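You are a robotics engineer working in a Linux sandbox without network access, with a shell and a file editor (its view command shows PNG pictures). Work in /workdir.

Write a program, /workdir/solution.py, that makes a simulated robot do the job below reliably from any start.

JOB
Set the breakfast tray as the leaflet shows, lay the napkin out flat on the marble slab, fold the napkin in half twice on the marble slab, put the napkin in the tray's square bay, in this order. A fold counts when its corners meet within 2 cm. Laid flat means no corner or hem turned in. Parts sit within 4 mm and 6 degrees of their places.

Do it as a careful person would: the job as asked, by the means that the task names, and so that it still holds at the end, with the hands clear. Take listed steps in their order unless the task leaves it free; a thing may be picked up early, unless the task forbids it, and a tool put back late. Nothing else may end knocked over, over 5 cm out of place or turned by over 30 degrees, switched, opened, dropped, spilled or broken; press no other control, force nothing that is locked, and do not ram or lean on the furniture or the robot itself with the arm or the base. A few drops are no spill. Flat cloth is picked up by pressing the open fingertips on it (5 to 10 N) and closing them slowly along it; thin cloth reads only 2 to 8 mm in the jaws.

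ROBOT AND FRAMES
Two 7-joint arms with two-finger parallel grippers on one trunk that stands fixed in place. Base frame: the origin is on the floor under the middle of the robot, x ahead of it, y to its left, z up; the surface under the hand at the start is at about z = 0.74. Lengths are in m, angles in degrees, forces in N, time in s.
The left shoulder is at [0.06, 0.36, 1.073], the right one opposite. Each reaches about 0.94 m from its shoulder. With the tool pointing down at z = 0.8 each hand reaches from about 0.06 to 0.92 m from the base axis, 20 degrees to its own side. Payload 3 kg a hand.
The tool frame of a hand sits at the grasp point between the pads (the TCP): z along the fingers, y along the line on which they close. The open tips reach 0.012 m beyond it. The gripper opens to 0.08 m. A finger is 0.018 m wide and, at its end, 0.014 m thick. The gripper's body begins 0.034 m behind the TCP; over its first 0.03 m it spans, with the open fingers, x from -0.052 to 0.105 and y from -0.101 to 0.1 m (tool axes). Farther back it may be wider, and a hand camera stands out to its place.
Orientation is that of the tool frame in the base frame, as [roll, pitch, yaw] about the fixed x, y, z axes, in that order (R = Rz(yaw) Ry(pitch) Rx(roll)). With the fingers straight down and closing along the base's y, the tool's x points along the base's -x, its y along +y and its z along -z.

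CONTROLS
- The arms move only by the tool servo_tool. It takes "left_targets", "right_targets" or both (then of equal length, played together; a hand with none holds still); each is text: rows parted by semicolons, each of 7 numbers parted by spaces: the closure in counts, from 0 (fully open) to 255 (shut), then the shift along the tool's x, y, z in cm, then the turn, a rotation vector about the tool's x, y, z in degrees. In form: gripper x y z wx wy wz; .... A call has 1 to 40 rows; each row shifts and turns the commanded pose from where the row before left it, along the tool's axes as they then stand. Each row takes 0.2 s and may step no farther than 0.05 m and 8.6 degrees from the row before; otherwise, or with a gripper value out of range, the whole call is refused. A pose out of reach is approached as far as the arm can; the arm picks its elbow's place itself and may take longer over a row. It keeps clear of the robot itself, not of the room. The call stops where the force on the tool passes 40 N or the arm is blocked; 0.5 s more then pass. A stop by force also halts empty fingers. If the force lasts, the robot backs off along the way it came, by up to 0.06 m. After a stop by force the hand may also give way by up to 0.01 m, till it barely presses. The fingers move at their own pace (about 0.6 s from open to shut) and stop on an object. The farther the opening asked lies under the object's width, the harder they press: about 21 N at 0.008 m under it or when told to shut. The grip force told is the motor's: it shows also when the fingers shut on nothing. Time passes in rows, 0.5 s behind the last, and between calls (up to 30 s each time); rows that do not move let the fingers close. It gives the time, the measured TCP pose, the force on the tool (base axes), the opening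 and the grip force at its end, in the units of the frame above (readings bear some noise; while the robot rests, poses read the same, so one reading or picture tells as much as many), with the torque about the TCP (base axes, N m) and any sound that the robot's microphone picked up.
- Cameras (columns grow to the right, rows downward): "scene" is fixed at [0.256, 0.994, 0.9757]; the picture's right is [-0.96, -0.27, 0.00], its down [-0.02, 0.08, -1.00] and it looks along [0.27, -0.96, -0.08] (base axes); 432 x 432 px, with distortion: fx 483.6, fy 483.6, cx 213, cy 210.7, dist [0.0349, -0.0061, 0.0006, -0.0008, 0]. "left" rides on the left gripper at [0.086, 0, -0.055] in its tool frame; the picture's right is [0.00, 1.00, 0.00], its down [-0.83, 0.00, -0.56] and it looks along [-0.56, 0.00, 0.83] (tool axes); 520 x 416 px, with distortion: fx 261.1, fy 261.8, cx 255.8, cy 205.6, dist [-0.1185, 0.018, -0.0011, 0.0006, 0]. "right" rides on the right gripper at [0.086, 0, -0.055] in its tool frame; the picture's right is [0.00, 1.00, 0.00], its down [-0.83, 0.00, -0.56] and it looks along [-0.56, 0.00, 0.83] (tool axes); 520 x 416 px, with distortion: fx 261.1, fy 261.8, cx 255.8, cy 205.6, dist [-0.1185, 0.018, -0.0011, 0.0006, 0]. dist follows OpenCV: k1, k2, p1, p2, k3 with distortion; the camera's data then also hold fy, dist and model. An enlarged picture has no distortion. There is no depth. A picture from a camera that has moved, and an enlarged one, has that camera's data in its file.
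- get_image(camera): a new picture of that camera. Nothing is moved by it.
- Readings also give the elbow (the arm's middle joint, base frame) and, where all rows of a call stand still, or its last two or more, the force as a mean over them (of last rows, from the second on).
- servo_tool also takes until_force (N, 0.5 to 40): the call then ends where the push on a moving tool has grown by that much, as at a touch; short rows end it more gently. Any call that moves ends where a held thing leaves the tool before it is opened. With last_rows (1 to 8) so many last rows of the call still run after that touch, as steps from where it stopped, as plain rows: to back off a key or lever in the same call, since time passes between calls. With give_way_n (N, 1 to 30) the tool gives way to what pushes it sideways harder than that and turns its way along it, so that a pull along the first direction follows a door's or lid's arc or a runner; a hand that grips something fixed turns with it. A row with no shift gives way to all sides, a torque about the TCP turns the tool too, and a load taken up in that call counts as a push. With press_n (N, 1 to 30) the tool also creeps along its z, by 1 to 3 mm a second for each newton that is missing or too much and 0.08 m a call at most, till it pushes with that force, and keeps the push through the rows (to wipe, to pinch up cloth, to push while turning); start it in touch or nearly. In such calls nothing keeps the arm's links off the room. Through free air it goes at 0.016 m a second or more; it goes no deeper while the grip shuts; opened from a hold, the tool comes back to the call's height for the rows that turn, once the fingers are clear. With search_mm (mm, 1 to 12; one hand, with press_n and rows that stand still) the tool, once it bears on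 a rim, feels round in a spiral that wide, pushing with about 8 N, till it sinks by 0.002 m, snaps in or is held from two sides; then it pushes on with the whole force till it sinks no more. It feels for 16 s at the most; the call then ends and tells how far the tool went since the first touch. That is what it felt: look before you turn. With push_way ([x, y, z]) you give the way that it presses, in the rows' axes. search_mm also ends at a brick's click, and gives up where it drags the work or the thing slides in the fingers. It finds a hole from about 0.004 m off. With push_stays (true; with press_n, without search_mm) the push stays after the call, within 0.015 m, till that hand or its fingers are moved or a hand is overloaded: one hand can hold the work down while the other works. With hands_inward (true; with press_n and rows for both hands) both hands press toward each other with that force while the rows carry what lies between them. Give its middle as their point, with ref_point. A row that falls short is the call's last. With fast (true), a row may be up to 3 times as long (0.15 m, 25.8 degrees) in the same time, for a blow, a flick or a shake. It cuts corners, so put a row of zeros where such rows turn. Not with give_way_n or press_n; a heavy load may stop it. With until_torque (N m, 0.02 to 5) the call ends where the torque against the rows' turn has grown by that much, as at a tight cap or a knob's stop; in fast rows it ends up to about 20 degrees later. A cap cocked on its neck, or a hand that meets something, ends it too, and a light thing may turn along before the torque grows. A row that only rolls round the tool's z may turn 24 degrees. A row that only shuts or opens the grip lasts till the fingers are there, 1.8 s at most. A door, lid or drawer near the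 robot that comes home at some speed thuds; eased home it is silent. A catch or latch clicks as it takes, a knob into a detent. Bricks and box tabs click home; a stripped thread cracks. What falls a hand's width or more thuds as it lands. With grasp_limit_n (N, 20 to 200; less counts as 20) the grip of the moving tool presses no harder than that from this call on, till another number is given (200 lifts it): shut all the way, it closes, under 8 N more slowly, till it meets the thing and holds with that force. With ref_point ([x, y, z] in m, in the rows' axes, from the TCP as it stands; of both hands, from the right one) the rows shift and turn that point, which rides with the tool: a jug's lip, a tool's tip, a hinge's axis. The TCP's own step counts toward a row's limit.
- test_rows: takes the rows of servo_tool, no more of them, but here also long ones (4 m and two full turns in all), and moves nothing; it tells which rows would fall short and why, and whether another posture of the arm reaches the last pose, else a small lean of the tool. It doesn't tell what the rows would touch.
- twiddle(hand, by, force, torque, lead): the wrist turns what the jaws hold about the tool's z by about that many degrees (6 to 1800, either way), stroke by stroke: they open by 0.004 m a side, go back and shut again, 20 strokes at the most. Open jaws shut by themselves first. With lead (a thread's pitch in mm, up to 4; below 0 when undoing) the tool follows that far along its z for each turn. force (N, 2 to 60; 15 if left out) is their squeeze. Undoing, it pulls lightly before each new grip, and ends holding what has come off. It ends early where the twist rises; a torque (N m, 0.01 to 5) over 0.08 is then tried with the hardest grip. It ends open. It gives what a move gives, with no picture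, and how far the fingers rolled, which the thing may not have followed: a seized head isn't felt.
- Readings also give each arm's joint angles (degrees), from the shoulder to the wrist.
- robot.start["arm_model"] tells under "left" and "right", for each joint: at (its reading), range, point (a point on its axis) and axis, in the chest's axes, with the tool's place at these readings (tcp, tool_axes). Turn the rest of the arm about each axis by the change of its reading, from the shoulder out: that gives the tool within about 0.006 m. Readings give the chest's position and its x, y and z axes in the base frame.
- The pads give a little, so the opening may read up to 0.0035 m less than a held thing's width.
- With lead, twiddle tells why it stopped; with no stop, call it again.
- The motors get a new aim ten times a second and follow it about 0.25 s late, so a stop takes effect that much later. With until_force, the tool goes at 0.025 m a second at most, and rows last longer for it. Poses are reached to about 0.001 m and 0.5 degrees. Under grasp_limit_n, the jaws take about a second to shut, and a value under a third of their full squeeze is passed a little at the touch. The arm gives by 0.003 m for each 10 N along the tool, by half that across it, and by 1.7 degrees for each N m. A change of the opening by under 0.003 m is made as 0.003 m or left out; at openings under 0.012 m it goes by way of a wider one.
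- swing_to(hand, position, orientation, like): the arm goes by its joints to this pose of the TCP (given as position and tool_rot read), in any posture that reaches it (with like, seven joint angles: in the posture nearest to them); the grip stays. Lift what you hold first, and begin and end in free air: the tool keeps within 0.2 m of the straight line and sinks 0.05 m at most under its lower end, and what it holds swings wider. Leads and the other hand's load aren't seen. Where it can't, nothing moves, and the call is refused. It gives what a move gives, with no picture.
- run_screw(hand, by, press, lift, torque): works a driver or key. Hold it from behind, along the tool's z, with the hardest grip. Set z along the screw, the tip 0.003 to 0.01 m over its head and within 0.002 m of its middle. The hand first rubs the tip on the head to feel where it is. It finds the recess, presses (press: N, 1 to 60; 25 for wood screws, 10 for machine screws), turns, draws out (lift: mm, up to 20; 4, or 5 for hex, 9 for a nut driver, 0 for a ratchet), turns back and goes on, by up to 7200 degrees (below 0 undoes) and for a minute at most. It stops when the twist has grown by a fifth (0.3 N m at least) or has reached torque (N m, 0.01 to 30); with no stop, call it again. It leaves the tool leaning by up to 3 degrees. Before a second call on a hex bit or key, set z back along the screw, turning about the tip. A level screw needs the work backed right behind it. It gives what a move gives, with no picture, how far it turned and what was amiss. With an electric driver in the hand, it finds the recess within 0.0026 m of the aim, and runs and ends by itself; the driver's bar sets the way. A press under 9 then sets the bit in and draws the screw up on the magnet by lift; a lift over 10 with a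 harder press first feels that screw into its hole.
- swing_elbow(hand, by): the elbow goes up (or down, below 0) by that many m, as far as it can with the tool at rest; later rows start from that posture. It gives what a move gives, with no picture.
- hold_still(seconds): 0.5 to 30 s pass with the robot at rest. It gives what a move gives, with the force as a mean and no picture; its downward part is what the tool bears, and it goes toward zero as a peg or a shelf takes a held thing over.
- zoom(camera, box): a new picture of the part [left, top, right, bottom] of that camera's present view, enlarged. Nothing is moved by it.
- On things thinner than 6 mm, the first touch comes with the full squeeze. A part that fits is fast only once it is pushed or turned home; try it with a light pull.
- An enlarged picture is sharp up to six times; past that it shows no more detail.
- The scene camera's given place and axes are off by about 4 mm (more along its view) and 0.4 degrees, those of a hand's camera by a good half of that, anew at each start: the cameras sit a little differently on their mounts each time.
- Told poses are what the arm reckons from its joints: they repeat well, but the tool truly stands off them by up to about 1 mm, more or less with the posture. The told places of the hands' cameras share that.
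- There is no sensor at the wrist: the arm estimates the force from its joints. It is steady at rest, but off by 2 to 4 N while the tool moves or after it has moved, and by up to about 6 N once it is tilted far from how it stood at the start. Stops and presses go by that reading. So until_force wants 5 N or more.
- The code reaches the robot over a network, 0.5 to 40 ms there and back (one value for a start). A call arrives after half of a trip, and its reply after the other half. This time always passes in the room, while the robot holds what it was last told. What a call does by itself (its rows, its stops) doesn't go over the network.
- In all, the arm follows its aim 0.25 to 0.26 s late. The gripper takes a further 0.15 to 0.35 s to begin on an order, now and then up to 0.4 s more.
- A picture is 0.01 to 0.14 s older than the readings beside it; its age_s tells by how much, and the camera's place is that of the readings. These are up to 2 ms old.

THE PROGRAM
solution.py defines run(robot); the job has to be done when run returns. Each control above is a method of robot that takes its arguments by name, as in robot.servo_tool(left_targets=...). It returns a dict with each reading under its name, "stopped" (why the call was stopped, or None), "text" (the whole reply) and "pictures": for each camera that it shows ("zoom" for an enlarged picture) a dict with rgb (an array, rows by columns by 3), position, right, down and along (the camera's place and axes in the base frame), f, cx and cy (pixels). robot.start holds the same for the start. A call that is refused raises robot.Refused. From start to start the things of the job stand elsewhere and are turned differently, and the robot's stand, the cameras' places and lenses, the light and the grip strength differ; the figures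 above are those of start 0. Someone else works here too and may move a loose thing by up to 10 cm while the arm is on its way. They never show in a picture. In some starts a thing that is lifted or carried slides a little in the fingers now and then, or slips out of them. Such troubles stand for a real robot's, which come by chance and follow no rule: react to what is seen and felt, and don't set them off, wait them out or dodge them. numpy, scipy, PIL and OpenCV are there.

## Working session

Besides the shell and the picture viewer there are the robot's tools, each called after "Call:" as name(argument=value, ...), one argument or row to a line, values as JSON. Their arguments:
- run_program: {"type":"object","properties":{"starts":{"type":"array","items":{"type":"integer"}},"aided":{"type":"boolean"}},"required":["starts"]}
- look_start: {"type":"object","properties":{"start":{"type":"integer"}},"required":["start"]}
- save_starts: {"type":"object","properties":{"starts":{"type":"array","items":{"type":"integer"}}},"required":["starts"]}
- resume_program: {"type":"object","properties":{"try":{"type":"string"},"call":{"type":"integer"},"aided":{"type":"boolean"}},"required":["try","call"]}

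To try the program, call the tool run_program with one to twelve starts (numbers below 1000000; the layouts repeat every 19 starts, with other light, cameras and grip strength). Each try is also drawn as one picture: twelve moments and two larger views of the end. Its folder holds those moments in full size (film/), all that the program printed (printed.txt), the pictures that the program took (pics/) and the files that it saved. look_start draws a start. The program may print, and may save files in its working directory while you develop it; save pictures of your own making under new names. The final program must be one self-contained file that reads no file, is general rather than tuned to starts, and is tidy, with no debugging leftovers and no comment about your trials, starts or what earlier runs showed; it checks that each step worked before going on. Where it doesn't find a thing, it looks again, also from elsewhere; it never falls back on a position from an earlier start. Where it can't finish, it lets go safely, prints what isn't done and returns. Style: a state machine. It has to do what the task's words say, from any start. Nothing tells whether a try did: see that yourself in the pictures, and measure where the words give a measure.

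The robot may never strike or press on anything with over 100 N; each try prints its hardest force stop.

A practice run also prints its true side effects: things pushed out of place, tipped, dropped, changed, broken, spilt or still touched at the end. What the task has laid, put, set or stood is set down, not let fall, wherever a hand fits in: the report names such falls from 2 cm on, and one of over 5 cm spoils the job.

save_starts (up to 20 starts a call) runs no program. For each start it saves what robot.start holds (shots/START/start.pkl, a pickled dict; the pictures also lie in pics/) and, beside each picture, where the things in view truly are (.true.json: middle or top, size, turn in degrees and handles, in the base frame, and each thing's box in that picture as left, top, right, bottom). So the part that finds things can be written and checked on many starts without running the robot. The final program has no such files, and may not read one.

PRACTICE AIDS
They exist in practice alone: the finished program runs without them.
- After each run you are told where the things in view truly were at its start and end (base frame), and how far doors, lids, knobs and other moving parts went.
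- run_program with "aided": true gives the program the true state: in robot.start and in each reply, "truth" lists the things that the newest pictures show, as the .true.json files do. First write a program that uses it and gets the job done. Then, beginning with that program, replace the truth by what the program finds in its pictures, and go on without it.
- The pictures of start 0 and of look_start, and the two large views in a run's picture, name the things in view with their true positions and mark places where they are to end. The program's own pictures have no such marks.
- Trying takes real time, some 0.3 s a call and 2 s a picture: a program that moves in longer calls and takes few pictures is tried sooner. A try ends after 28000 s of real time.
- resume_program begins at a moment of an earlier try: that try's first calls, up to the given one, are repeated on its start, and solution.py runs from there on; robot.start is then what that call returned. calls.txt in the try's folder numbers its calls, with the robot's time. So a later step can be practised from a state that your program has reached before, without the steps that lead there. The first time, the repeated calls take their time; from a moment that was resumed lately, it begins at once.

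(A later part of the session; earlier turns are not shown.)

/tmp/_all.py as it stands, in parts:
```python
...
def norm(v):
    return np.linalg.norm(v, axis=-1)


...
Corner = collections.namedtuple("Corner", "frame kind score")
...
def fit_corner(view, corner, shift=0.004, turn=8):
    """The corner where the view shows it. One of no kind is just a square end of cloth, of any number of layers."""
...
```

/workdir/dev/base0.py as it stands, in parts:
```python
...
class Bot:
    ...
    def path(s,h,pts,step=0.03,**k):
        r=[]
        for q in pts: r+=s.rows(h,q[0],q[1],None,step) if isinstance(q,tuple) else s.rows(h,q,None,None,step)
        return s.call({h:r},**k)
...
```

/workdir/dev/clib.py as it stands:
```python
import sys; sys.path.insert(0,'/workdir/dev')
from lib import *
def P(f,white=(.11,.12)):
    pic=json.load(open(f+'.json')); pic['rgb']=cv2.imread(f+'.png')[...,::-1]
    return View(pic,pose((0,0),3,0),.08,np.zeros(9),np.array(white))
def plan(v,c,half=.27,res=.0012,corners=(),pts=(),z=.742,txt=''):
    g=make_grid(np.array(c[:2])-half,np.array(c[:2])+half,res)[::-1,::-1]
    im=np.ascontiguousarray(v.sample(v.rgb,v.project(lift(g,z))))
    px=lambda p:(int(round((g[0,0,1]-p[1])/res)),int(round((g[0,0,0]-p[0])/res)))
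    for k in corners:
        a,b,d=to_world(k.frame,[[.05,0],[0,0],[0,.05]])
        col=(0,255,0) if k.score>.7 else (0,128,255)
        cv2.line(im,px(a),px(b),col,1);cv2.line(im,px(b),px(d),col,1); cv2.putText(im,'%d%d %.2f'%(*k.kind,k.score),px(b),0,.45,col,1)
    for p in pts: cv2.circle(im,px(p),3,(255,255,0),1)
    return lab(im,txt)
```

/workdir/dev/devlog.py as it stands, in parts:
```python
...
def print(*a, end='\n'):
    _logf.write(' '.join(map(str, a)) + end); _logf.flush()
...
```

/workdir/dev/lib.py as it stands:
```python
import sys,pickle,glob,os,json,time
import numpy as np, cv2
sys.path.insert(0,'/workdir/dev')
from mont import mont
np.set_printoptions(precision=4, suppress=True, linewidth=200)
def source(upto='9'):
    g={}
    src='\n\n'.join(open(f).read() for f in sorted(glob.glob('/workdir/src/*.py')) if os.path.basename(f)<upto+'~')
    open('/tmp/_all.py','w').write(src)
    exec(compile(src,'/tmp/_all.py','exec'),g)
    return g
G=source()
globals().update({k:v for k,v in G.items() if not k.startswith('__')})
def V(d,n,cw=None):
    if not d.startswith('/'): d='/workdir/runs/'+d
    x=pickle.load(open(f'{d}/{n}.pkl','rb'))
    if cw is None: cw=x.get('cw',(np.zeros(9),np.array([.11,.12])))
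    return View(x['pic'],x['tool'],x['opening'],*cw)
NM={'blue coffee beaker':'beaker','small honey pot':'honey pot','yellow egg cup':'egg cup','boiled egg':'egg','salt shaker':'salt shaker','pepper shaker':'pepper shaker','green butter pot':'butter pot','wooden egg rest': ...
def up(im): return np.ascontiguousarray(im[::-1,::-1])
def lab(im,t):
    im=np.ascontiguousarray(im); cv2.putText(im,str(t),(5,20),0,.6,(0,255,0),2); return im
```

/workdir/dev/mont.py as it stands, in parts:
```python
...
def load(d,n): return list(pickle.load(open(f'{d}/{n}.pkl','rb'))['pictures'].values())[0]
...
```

```bash
cd /workdir && for s in 202 208 194; do echo "#### $s"; grep -v "^  elbow\|SWING\|survey\|calib" runs/054_start$s/log.txt | awk '/NAP OFFER0/{last=$0} /== FOLD/{if(!p){print last}; p=1} /PAIRS FOLD1/{print; exit} p' | grep "NAP\|intool\|PAIRS\|end\|^  v.*(" | cut -c1-200; done; ls runs/054_start202 runs/054_start208 | grep "^[vs][0-9]" | tr '\n' ' '
```

```text
#### 202
NAP OFFER0 [[0.721, 0.142, 0.748], [0.72, -0.174, 0.754], [0.403, -0.178, 0.727], [0.41, 0.14, 0.724]] 0.97 0.754
NAP under [[0.721, 0.142, 0.749], [0.72, -0.174, 0.754], [0.411, -0.178, 0.76], [0.41, 0.138, 0.757]] 0.98 0.762
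NAP shut [[0.718, 0.144, 0.749], [0.72, -0.173, 0.754], [0.41, -0.177, 0.762], [0.407, 0.135, 0.764]] 0.98 0.764
  intool left 0.0016 [ 8.6  0.2 -6.9]
  intool right 0.0021 [16.2 -0.2 -3.8]
NAP taut [[0.689, 0.145, 0.749], [0.689, -0.168, 0.754], [0.466, -0.184, 0.905], [0.462, 0.142, 0.908]] 0.71 0.908
  intool left 0.0016 [ 9.3 -0.1 -7.5]
  intool right 0.0018 [16.5 -0.3 -2.8]
NAP k1 [[0.689, 0.145, 0.749], [0.689, -0.168, 0.754], [0.599, -0.181, 0.829], [0.597, 0.142, 0.831]] 0.55 0.831
  v37 99 0.82 (0.695 0.143 -187)
  v38 99 0.85 (0.698 -0.165 98)
NAP end [[0.72, 0.148, 0.749], [0.715, -0.167, 0.753], [0.675, -0.176, 0.767], [0.672, 0.148, 0.77]] 0.54 0.77
  intool left 0.0016 [ 8.9  0.1 -7.6]
  intool right 0.0018 [  6.6 -39.6  10.4] [15.9  0.5 -3. ]
NAP FOLD1 [[0.724, 0.148, 0.749], [0.717, -0.168, 0.751], [0.699, -0.173, 0.749], [0.7, 0.144, 0.749]] 0.53 0.751
PAIRS FOLD1 19/19 24/24 312/312 316/316 317/317 322/322 z [ 9. 11.  9.  9.]
#### 208
NAP OFFER0 [[0.668, 0.213, 0.75], [0.671, -0.104, 0.747], [0.365, -0.109, 0.726], [0.363, 0.207, 0.722]] 0.98 0.75
NAP under [[0.668, 0.213, 0.75], [0.671, -0.104, 0.747], [0.37, -0.108, 0.74], [0.369, 0.207, 0.75]] 0.97 0.768
NAP shut [[0.667, 0.212, 0.75], [0.668, -0.106, 0.747], [0.372, -0.107, 0.74], [0.366, 0.206, 0.755]] 0.96 0.757
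  intool left 0.0018 [5.4 0.8 5.2]
  intool right 0.0018 [18.5 -0.  20.3]
NAP taut [[0.629, 0.199, 0.75], [0.63, -0.114, 0.747], [0.409, -0.117, 0.882], [0.409, 0.216, 0.898]] 0.71 0.9
  intool left 0.0018 [4.8 0.7 4.9]
  intool right 0.002 [18.6  0.2 18.6]
NAP k1 [[0.629, 0.199, 0.75], [0.63, -0.114, 0.747], [0.545, -0.118, 0.806], [0.54, 0.214, 0.82]] 0.55 0.822
  v25 99 0.82 (0.638 0.200 -186)
  v26 99 0.83 (0.642 -0.110 96)
NAP end [[0.627, 0.199, 0.749], [0.651, -0.118, 0.747], [0.62, -0.129, 0.744], [0.612, 0.203, 0.758]] 0.51 0.76
  intool left 0.0018 [-0.4 15.9 12.7] [5.  0.9 4.5]
  intool right 0.002 [  8.4 -31.6  15.2] [19.  -0.5 18.3]
NAP FOLD1 [[0.628, 0.2, 0.747], [0.652, -0.117, 0.746], [0.626, -0.122, 0.754], [0.629, 0.198, 0.752]] 0.51 0.755
PAIRS FOLD1 5/2 28/26 316/316 318/318 320/320 322/322 z [ 7.  6. 14. 12.]
#### 194
NAP OFFER0 [[0.309, 0.264, 0.726], [0.304, -0.059, 0.736], [0.608, -0.051, 0.764], [0.619, 0.26, 0.746]] 0.98 0.764
NAP under [[0.312, 0.26, 0.764], [0.313, -0.056, 0.762], [0.608, -0.051, 0.764], [0.619, 0.26, 0.746]] 0.97 0.764
NAP shut [[0.31, 0.258, 0.768], [0.31, -0.055, 0.761], [0.605, -0.054, 0.764], [0.618, 0.259, 0.746]] 0.97 0.768
  intool left 0.0018 [16.   1.2 -6.9]
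  intool right 0.0018 [13.9  0.3 -4.2]
NAP taut [[0.365, 0.265, 0.912], [0.364, -0.062, 0.905], [0.57, -0.048, 0.764], [0.585, 0.261, 0.746]] 0.68 0.912
  intool left 0.0018 [16.1 -0.1 -7.2]
  intool right 0.0018 [14.  -0.2 -4.2]
NAP k1 [[0.495, 0.264, 0.836], [0.502, -0.061, 0.828], [0.571, -0.048, 0.764], [0.585, 0.261, 0.746]] 0.5 0.836
  v17 99 0.84 (0.590 0.260 -187)
  v18 99 0.86 (0.581 -0.052 91)
NAP end [[0.564, 0.266, 0.774], [0.561, -0.059, 0.766], [0.583, -0.05, 0.758], [0.586, 0.262, 0.746]] 0.49 0.774
  intool left 0.0018 [15.9  0.1 -7.7] [ 5.2 22.1 18.5]
  intool right 0.0018 [14.1  0.2 -4. ] [  4.5 -21.5   4. ]
NAP FOLD1 [[0.589, 0.267, 0.754], [0.589, -0.054, 0.751], [0.59, -0.052, 0.751], [0.589, 0.262, 0.741]] 0.51 0.754
PAIRS FOLD1 2/2 14/5 314/314 316/316 319/319 321/321 z [14. 11. 11.  1.]
s03_taut.png s04_SPREAD0.png s06_SMOOTH0.png s08_OFFER0.png s10_under.png s11_shut.png s14_taut.png s15_over.png s16_HANG_OUT0.png s18_MIDDLE0.png s23_taut.png s24_SPREAD0.png s26_SMOOTH0.png s29_OFFER0.png s31_under.png s32_shut.png s35_taut.png s36_k1.png s39_end.png s44_FOLD1.png s47_OFFER1.png s49_OFFER1.png s51_under.png s52_shut.png s55_taut.png s56_k1.png s59_end.png s64_FOLD2.png s67_OFFER2.png s69_under.png s70_shut.png s72_stow.png s73_stow.png s74_stow.png s75_stow.png s76_STOW2.png v00_survey.pkl v01_pair.pkl v02_c.pkl v05_survey.pkl v07_survey.pkl v09_survey.pkl v12_shut.pkl v13_shut.pkl v17_survey.pkl v19_survey.pkl v20_pair.pkl v21_c.pkl v22_c.pkl v25_survey.pkl v27_survey.pkl v28_end.pkl v30_survey.pkl v33_shut.pkl v34_shut.pkl v37_k1.pkl v38_k1.pkl v40_end.pkl v41_end.pkl v42_open.pkl v43_open.pkl v45_survey.pkl v46_end.pkl v48_survey.pkl v50_survey.pkl v53_shut.pkl v54_shut.pkl v57_k1.pkl v58_k1.pkl v60_end.pkl v61_end.pkl v62_open.pkl v63_open.pkl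 v65_survey.pkl v66_end.pkl v68_survey.pkl v71_shut.pkl v77_survey.pkl s03_taut.png s04_SPREAD0.png s06_SMOOTH0.png s11_taut.png s12_SPREAD0.png s14_SMOOTH0.png s17_OFFER0.png s19_under.png s20_shut.png s23_taut.png s24_k1.png s27_end.png s32_FOLD1.png s35_OFFER1.png s37_under.png s38_shut.png s41_taut.png s42_k1.png s45_end.png s50_FOLD2.png s53_OFFER2.png s55_under.png s56_shut.png s58_stow.png s59_stow.png s60_stow.png s61_stow.png s62_STOW2.png v00_survey.pkl v01_pair.pkl v02_c.pkl v05_survey.pkl v07_survey.pkl v08_pair.pkl v09_c.pkl v10_c.pkl v13_survey.pkl v15_survey.pkl v16_end.pkl v18_survey.pkl v21_shut.pkl v22_shut.pkl v25_k1.pkl v26_k1.pkl v28_end.pkl v29_end.pkl v30_open.pkl v31_open.pkl v33_survey.pkl v34_end.pkl v36_survey.pkl v39_shut.pkl v40_shut.pkl v43_k1.pkl v44_k1.pkl v46_end.pkl v47_end.pkl v48_open.pkl v49_open.pkl v51_survey.pkl v52_end.pkl v54_survey.pkl v57_shut.pkl v63_survey.pkl 
```

```bash
cd /workdir && python3 dev/see.py 4 0.9 054_start202:s35*,s36*,v37*,v38*,s39*,v40*,v41*,v45* 054_start208:v18*,s19*,s20*,v22*,s24*,v26*,s27*,v33*
```

```text
(no output)
```

View /workdir/view/a.png

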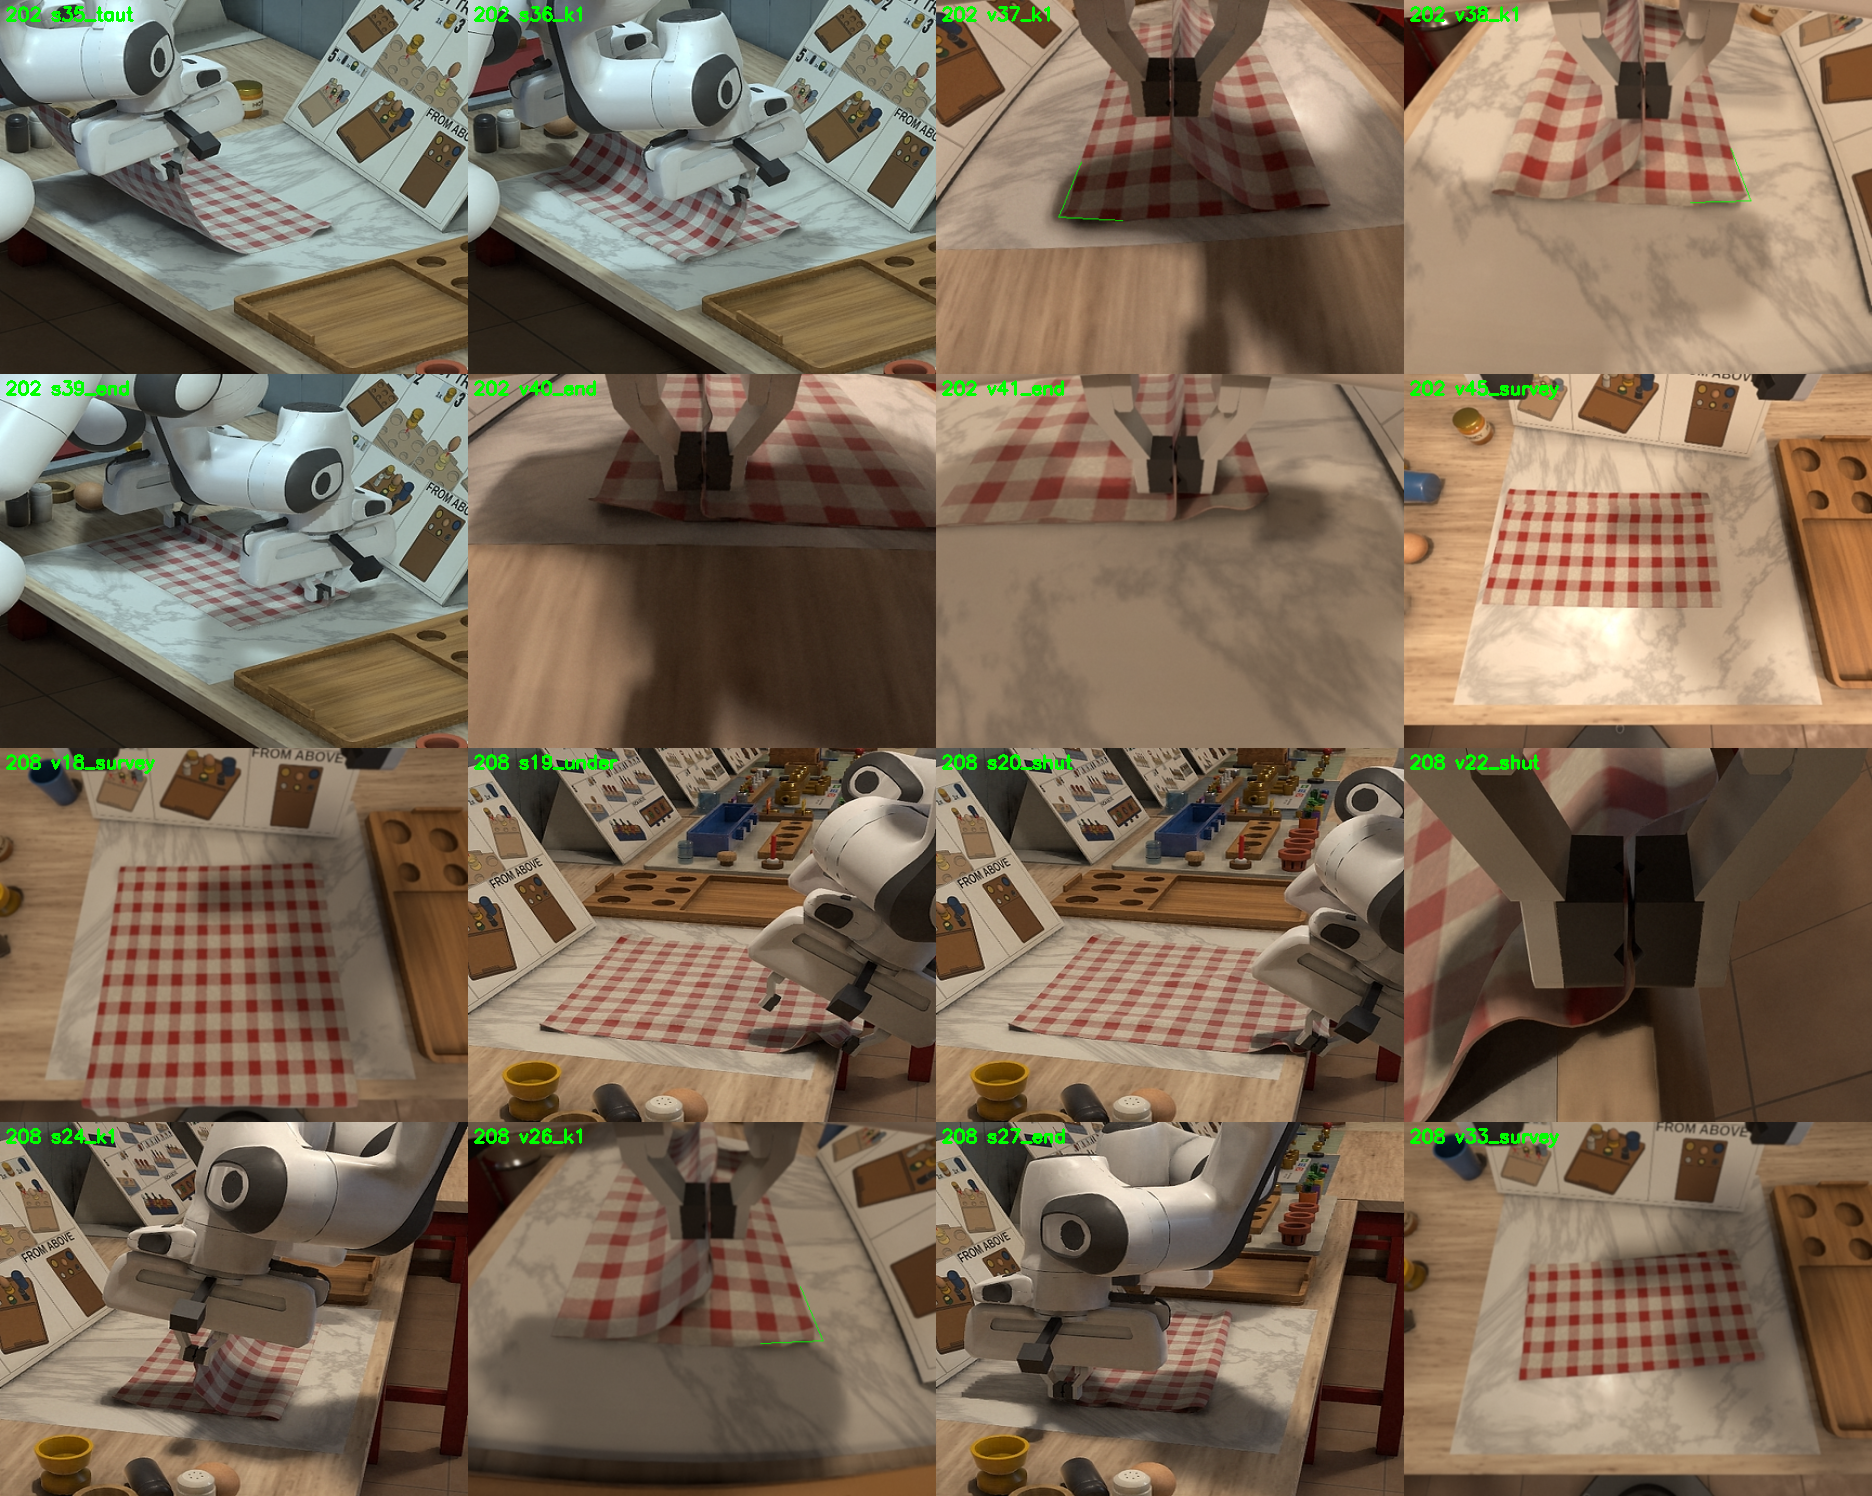

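```bash
cd /workdir && cat dev/clib.py | head -40; cat > dev/endlook.py <<'E'
import sys; sys.path.insert(0,'/workdir/dev')
from clib import *
import re
np.set_printoptions(precision=0,suppress=True,linewidth=200)
for pat in sys.argv[1:]:
  for d in sorted(glob.glob('/workdir/runs/%s*'%pat)):
    L=open(d+'/log.txt').read().split('\n'); T={}; k1=[]; ends=[]
    for i,l in enumerate(L):
        m=re.match(r'NAP (\S+) (\[\[.*\]\])',l)
        if m:
            T[m[1]]=np.array(eval(m[2]))
            if m[1]=='k1': k1=[int(re.match(r'  v(\d+)',x)[1]) for x in L[i+1:i+3] if x.startswith('  v')]
            if m[1]=='end': ends=[int(x[3:]) for x in L[i+1:i+8] if re.match(r'  v\d+$',x)][:2]
            if m[1] in('FOLD1','FOLD2') and len(k1)==2:
                far=[i for i in range(4) if T['k1'][i,2]<.77]
                out=[]
                for a,b in zip(k1,ends):
                    c=Corner(*pickle.load(open(f'{d}/c{a:02d}.pkl','rb'))[0])
                    j=min(far,key=lambda i:norm(T['k1'][i,:2]-c.frame[:2]))
                    e=fit_corner(V(d,f'v{b:02d}_end'),c._replace(frame=c.frame+[.012,0,0]),.024,6)
                    out.append('k1err %s moved %s seen %s %.2f later %s'%((c.frame[:2]-T['k1'][j,:2])*1000,(T['end']-T['k1'])[j,:2]*1000,(e.frame-c.frame)[:2]*1000,e.score,(T[m[1]]-T['end'])[j,:2]*1000))
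                print(d[-3:],m[1],' | '.join(out))
E
python3 dev/endlook.py 053 054
```

```text
import sys; sys.path.insert(0,'/workdir/dev')
from lib import *
def P(f,white=(.11,.12)):
    pic=json.load(open(f+'.json')); pic['rgb']=cv2.imread(f+'.png')[...,::-1]
    return View(pic,pose((0,0),3,0),.08,np.zeros(9),np.array(white))
def plan(v,c,half=.27,res=.0012,corners=(),pts=(),z=.742,txt=''):
    g=make_grid(np.array(c[:2])-half,np.array(c[:2])+half,res)[::-1,::-1]
    im=np.ascontiguousarray(v.sample(v.rgb,v.project(lift(g,z))))
    px=lambda p:(int(round((g[0,0,1]-p[1])/res)),int(round((g[0,0,0]-p[0])/res)))
    for k in corners:
        a,b,d=to_world(k.frame,[[.05,0],[0,0],[0,.05]])
        col=(0,255,0) if k.score>.7 else (0,128,255)
        cv2.line(im,px(a),px(b),col,1);cv2.line(im,px(b),px(d),col,1); cv2.putText(im,'%d%d %.2f'%(*k.kind,k.score),px(b),0,.45,col,1)
    for p in pts: cv2.circle(im,px(p),3,(255,255,0),1)
    return lab(im,txt)
191 FOLD1 k1err [ 12. -11.] moved [8. 1.] seen [16.  6.] 0.84 later [3. 1.] | k1err [6. 1.] moved [11. -5.] seen [  7. -14.] 0.90 later [0. 1.]
191 FOLD2 k1err [2. 6.] moved [0. 0.] seen [-8.  4.] 0.87 later [0. 1.] | k1err [  10. -160.] moved [0. 0.] seen [4. 1.] 0.87 later [0. 1.]
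192 FOLD1 k1err [11.  1.] moved [ 3. -1.] seen [4. 9.] 0.88 later [-1.  1.] | k1err [1. 2.] moved [ 6. -2.] seen [  4. -16.] 0.85 later [ 2. -1.]
192 FOLD2 k1err [-3.  3.] moved [-2.  5.] seen [-0.  5.] 0.90 later [0. 0.] | k1err [  19. -154.] moved [-2.  5.] seen [ -5. -13.] 0.88 later [0. 0.]
193 FOLD1 k1err [7. 0.] moved [4. 4.] seen [ 6. 11.] 0.87 later [1. 3.] | k1err [-2. -3.] moved [2. 4.] seen [ -1. -15.] 0.87 later [ 4. -4.]
193 FOLD2 k1err [12. -3.] moved [3. 3.] seen [-3.  5.] 0.89 later [4. 1.] | k1err [   8. -152.] moved [3. 3.] seen [ -2. -17.] 0.86 later [4. 1.]
194 FOLD1 k1err [ 9. -3.] moved [6. 3.] seen [ 4. 15.] 0.85 later [2. 1.] | k1err [ 8. -0.] moved [ 7. -1.] seen [ 5. -9.] 0.86 later [ 2. -1.]
194 FOLD2 k1err [-1. -1.] moved [-1.  2.] seen [-2.  2.] 0.91 later [0. 0.] | k1err [  10. -151.] moved [0. 2.] seen [ 8. -3.] 0.88 later [0. 0.]
195 FOLD1 k1err [3. 2.] moved [4. 0.] seen [5. 2.] 0.87 later [3. 1.] | k1err [6. 0.] moved [ 7. -1.] seen [ 1. -8.] 0.87 later [8. 0.]
195 FOLD2 k1err [ 1. -1.] moved [1. 2.] seen [-0.  5.] 0.88 later [0. 1.] | k1err [   5. -155.] moved [1. 2.] seen [11. -2.] 0.87 later [0. 1.]
196 FOLD1 k1err [6. 3.] moved [9. 2.] seen [ 3. 14.] 0.86 later [1. 1.] | k1err [ 3. -0.] moved [ 4. -3.] seen [ 4. -3.] 0.88 later [3. 0.]
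196 FOLD2 k1err [6. 2.] moved [4. 0.] seen [0. 4.] 0.87 later [2. 1.] | k1err [   8. -153.] moved [4. 0.] seen [ 4. -5.] 0.88 later [2. 1.]
197 FOLD1 k1err [6. 1.] moved [6. 1.] seen [1. 8.] 0.88 later [2. 1.] | k1err [-3.  4.] moved [ 7. -1.] seen [ 7. -7.] 0.86 later [ 1. -1.]
197 FOLD2 k1err [-1.  0.] moved [1. 1.] seen [3. 3.] 0.88 later [2. 0.] | k1err [   8. -158.] moved [1. 1.] seen [ 2. -4.] 0.88 later [2. 0.]
198 FOLD1 k1err [ 7. 23.] moved [6. 1.] seen [0. 9.] 0.85 later [15.  7.] | k1err [ 4. -3.] moved [ 0. -1.] seen [ 1. -5.] 0.86 later [2. 1.]
198 FOLD2 k1err [2. 3.] moved [-1.  1.] seen [ 7. -6.] 0.88 later [1. 1.] | k1err [   0. -146.] moved [-1.  2.] seen [11.  3.] 0.87 later [2. 2.]
200 FOLD1 k1err [14.  5.] moved [ 3. -1.] seen [ 7. 11.] 0.85 later [2. 1.] | k1err [6. 1.] moved [11.  4.] seen [  3. -12.] 0.87 later [ 0. -4.]
200 FOLD2 k1err [3. 1.] moved [0. 0.] seen [-2.  6.] 0.90 later [2. 1.] | k1err [   8. -149.] moved [0. 0.] seen [  3. -10.] 0.88 later [2. 1.]
201 FOLD1 k1err [ 17. -15.] moved [0. 1.] seen [9. 3.] 0.84 later [1. 1.] | k1err [ 8. -2.] moved [10. -2.] seen [  3. -14.] 0.90 later [ 2. -1.]
201 FOLD2 k1err [6. 4.] moved [1. 2.] seen [13. -3.] 0.85 later [1. 1.] | k1err [   3. -136.] moved [-1. 22.] seen [8. 2.] 0.90 later [3. 0.]
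205 FOLD1 k1err [13.  6.] moved [3. 1.] seen [-4. 12.] 0.85 later [5. 1.] | k1err [-0.  4.] moved [6. 0.] seen [10. -5.] 0.86 later [0. 0.]
205 FOLD2 k1err [-1.  1.] moved [ 3. -1.] seen [ 4. -0.] 0.89 later [0. 0.] | k1err [   5. -147.] moved [0. 1.] seen [  6. -10.] 0.90 later [0. 1.]
190 FOLD1 k1err [5. 3.] moved [1. 2.] seen [-1.  5.] 0.91 later [ 0. -2.] | k1err [12. -4.] moved [12. -2.] seen [13.  2.] 0.87 later [ 7. -5.]
190 FOLD2 k1err [5. 1.] moved [ 4. -1.] seen [4. 0.] 0.87 later [ 1. -1.] | k1err [   1. -159.] moved [1. 2.] seen [4. 2.] 0.89 later [0. 0.]
191 FOLD1 k1err [ 8. -3.] moved [ 6. -1.] seen [4. 6.] 0.86 later [-1.  2.] | k1err [-1. -3.] moved [ 1. -1.] seen [ 4. -8.] 0.85 later [1. 0.]
191 FOLD2 k1err [ 5. -3.] moved [6. 0.] seen [-0.  4.] 0.87 later [2. 0.] | k1err [  12. -158.] moved [6. 0.] seen [ 6. -4.] 0.88 later [2. 0.]
192 FOLD1 k1err [4. 6.] moved [ 6. -3.] seen [13. -0.] 0.87 later [6. 3.] | k1err [1. 1.] moved [1. 1.] seen [-1. -7.] 0.87 later [ 3. -1.]
192 FOLD2 k1err [1. 2.] moved [3. 2.] seen [3. 3.] 0.89 later [ 5. -1.] | k1err [  12. -151.] moved [3. 2.] seen [ 4. -4.] 0.90 later [ 5. -1.]
193 FOLD1 k1err [10. -1.] moved [3. 5.] seen [4. 9.] 0.86 later [3. 0.] | k1err [ 9. -0.] moved [ 7. -2.] seen [ -5. -17.] 0.86 later [9. 0.]
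193 FOLD2 k1err [-1.  1.] moved [1. 2.] seen [3. 4.] 0.87 later [2. 1.] | k1err [   2. -156.] moved [1. 2.] seen [ 8. -5.] 0.88 later [2. 1.]
194 FOLD1 k1err [ 5. -1.] moved [1. 1.] seen [-1. 10.] 0.86 later [3. 0.] | k1err [10. -4.] moved [12. -2.] seen [-3. -9.] 0.86 later [ 7. -2.]
194 FOLD2 k1err [-0. -3.] moved [0. 1.] seen [-1.  5.] 0.87 later [1. 0.] | k1err [  -1. -159.] moved [1. 1.] seen [ 6. -4.] 0.88 later [0. 1.]
199 FOLD1 k1err [3. 3.] moved [0. 1.] seen [2. 4.] 0.88 later [1. 2.] | k1err [-4. -1.] moved [ 7. -2.] seen [ 8. -4.] 0.85 later [0. 1.]
199 FOLD2 k1err [4. 2.] moved [ 8. -1.] seen [ 8. -3.] 0.87 later [2. 0.] | k1err [  -1. -152.] moved [ 8. -1.] seen [ 2. -6.] 0.88 later [2. 0.]
200 FOLD1 k1err [5. 0.] moved [2. 0.] seen [-3. 10.] 0.86 later [ 5. -2.] | k1err [2. 3.] moved [ 7. -3.] seen [ 1. -9.] 0.87 later [ 9. -1.]
200 FOLD2 k1err [ 2. -1.] moved [3. 1.] seen [1. 5.] 0.87 later [3. 0.] | k1err [   4. -157.] moved [3. 1.] seen [  0. -12.] 0.87 later [3. 0.]
202 FOLD1 k1err [ 6. -2.] moved [31.  3.] seen [30.  3.] 0.85 later [4. 0.] | k1err [9. 3.] moved [26.  1.] seen [27.  4.] 0.87 later [ 2. -1.]
202 FOLD2 k1err [3. 5.] moved [-1.  1.] seen [1. 3.] 0.87 later [1. 1.] | k1err [   4. -147.] moved [-2.  2.] seen [ 9. -3.] 0.86 later [1. 0.]
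205 FOLD1 k1err [11. -3.] moved [0. 0.] seen [-0.  6.] 0.89 later [0. 1.] | k1err [10. -2.] moved [10. -2.] seen [ 9. -3.] 0.89 later [ 3. -2.]
205 FOLD2 k1err [ 5. -0.] moved [3. 2.] seen [5. 3.] 0.85 later [-1.  2.] | k1err [  10. -157.] moved [4. 4.] seen [15.  4.] 0.87 later [-1.  1.]
207 FOLD1 k1err [ 7. -1.] moved [0. 1.] seen [-2.  5.] 0.91 later [2. 0.] | k1err [ 7. -1.] moved [10. -1.] seen [ 4. -5.] 0.90 later [ 3. -1.]
207 FOLD2 k1err [6. 6.] moved [3. 0.] seen [11. -2.] 0.84 later [5. 0.] | k1err [   1. -156.] moved [2. 1.] seen [-1. -7.] 0.89 later [ 5. -2.]
208 FOLD1 k1err [9. 1.] moved [-2.  0.] seen [-5.  8.] 0.90 later [1. 1.] | k1err [12.  4.] moved [21. -4.] seen [15. -6.] 0.87 later [1. 1.]
208 FOLD2 k1err [3. 2.] moved [2. 2.] seen [1. 8.] 0.88 later [0. 0.] | k1err [  14. -129.] moved [ 1. 22.] seen [ 9. -4.] 0.86 later [2. 0.]
```

```bash
cd /workdir; wc -l src/*.py dev/*.py | tail -80; ls runs | tail -15
```

```text
   384 src/10_base.py
    69 src/20_calib.py
    95 src/25_outlines.py
   135 src/30_parts.py
   207 src/40_room.py
   347 src/50_tray.py
   139 src/60_cloth.py
   597 src/70_napkin.py
   250 src/90_job.py
   120 dev/base0.py
    11 dev/build.py
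    15 dev/clib.py
    59 dev/devlog.py
     6 dev/ed.py
    22 dev/endlook.py
    14 dev/h.py
    50 dev/h_cloth.py
    29 dev/ik.py
    22 dev/lib.py
    15 dev/lint.py
    23 dev/mkh.py
    15 dev/mont.py
    14 dev/notray.py
     6 dev/rep.py
    22 dev/see.py
    22 dev/sm.py
    18 dev/stowv.py
    10 dev/summ.py
    11 dev/t_cal.py
    13 dev/t_close.py
    13 dev/t_conf.py
    11 dev/t_corner.py
    13 dev/t_down.py
    17 dev/t_edge.py
    12 dev/t_flat0.py
    20 dev/t_flat1.py
    17 dev/t_grips.py
    14 dev/t_heap.py
    14 dev/t_heap2.py
    11 dev/t_hover.py
    19 dev/t_inhand.py
    32 dev/t_layouts.py
    25 dev/t_leaf0.py
    15 dev/t_leaf1.py
    20 dev/t_manifold.py
    14 dev/t_manifold2.py
    22 dev/t_out.py
    20 dev/t_parts0.py
    40 dev/t_parts1.py
    33 dev/t_parts2.py
    47 dev/t_prof.py
    13 dev/t_sheet.py
    17 dev/t_stance.py
     6 dev/t_tips.py
    17 dev/t_tray0.py
    23 dev/t_tray1.py
    21 dev/t_tray2.py
     1 dev/v.py
    19 dev/vec.py
    12 dev/x_all.py
     8 dev/x_dress.py
    56 dev/x_edge.py
    42 dev/x_fold.py
    34 dev/x_fold1.py
    30 dev/x_fold2.py
     8 dev/x_hand.py
    46 dev/x_hem.py
    24 dev/x_iron.py
    14 dev/x_job.py
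     1 dev/x_job2.py
    34 dev/x_pinch.py
    32 dev/x_post.py
     8 dev/x_spread.py
    25 dev/x_two.py
    18 dev/x_util.py
  3678 total
053_start200
053_start201
053_start205
054_start190
054_start191
054_start192
054_start193
054_start194
054_start199
054_start200
054_start202
054_start203
054_start205
054_start207
054_start208
```

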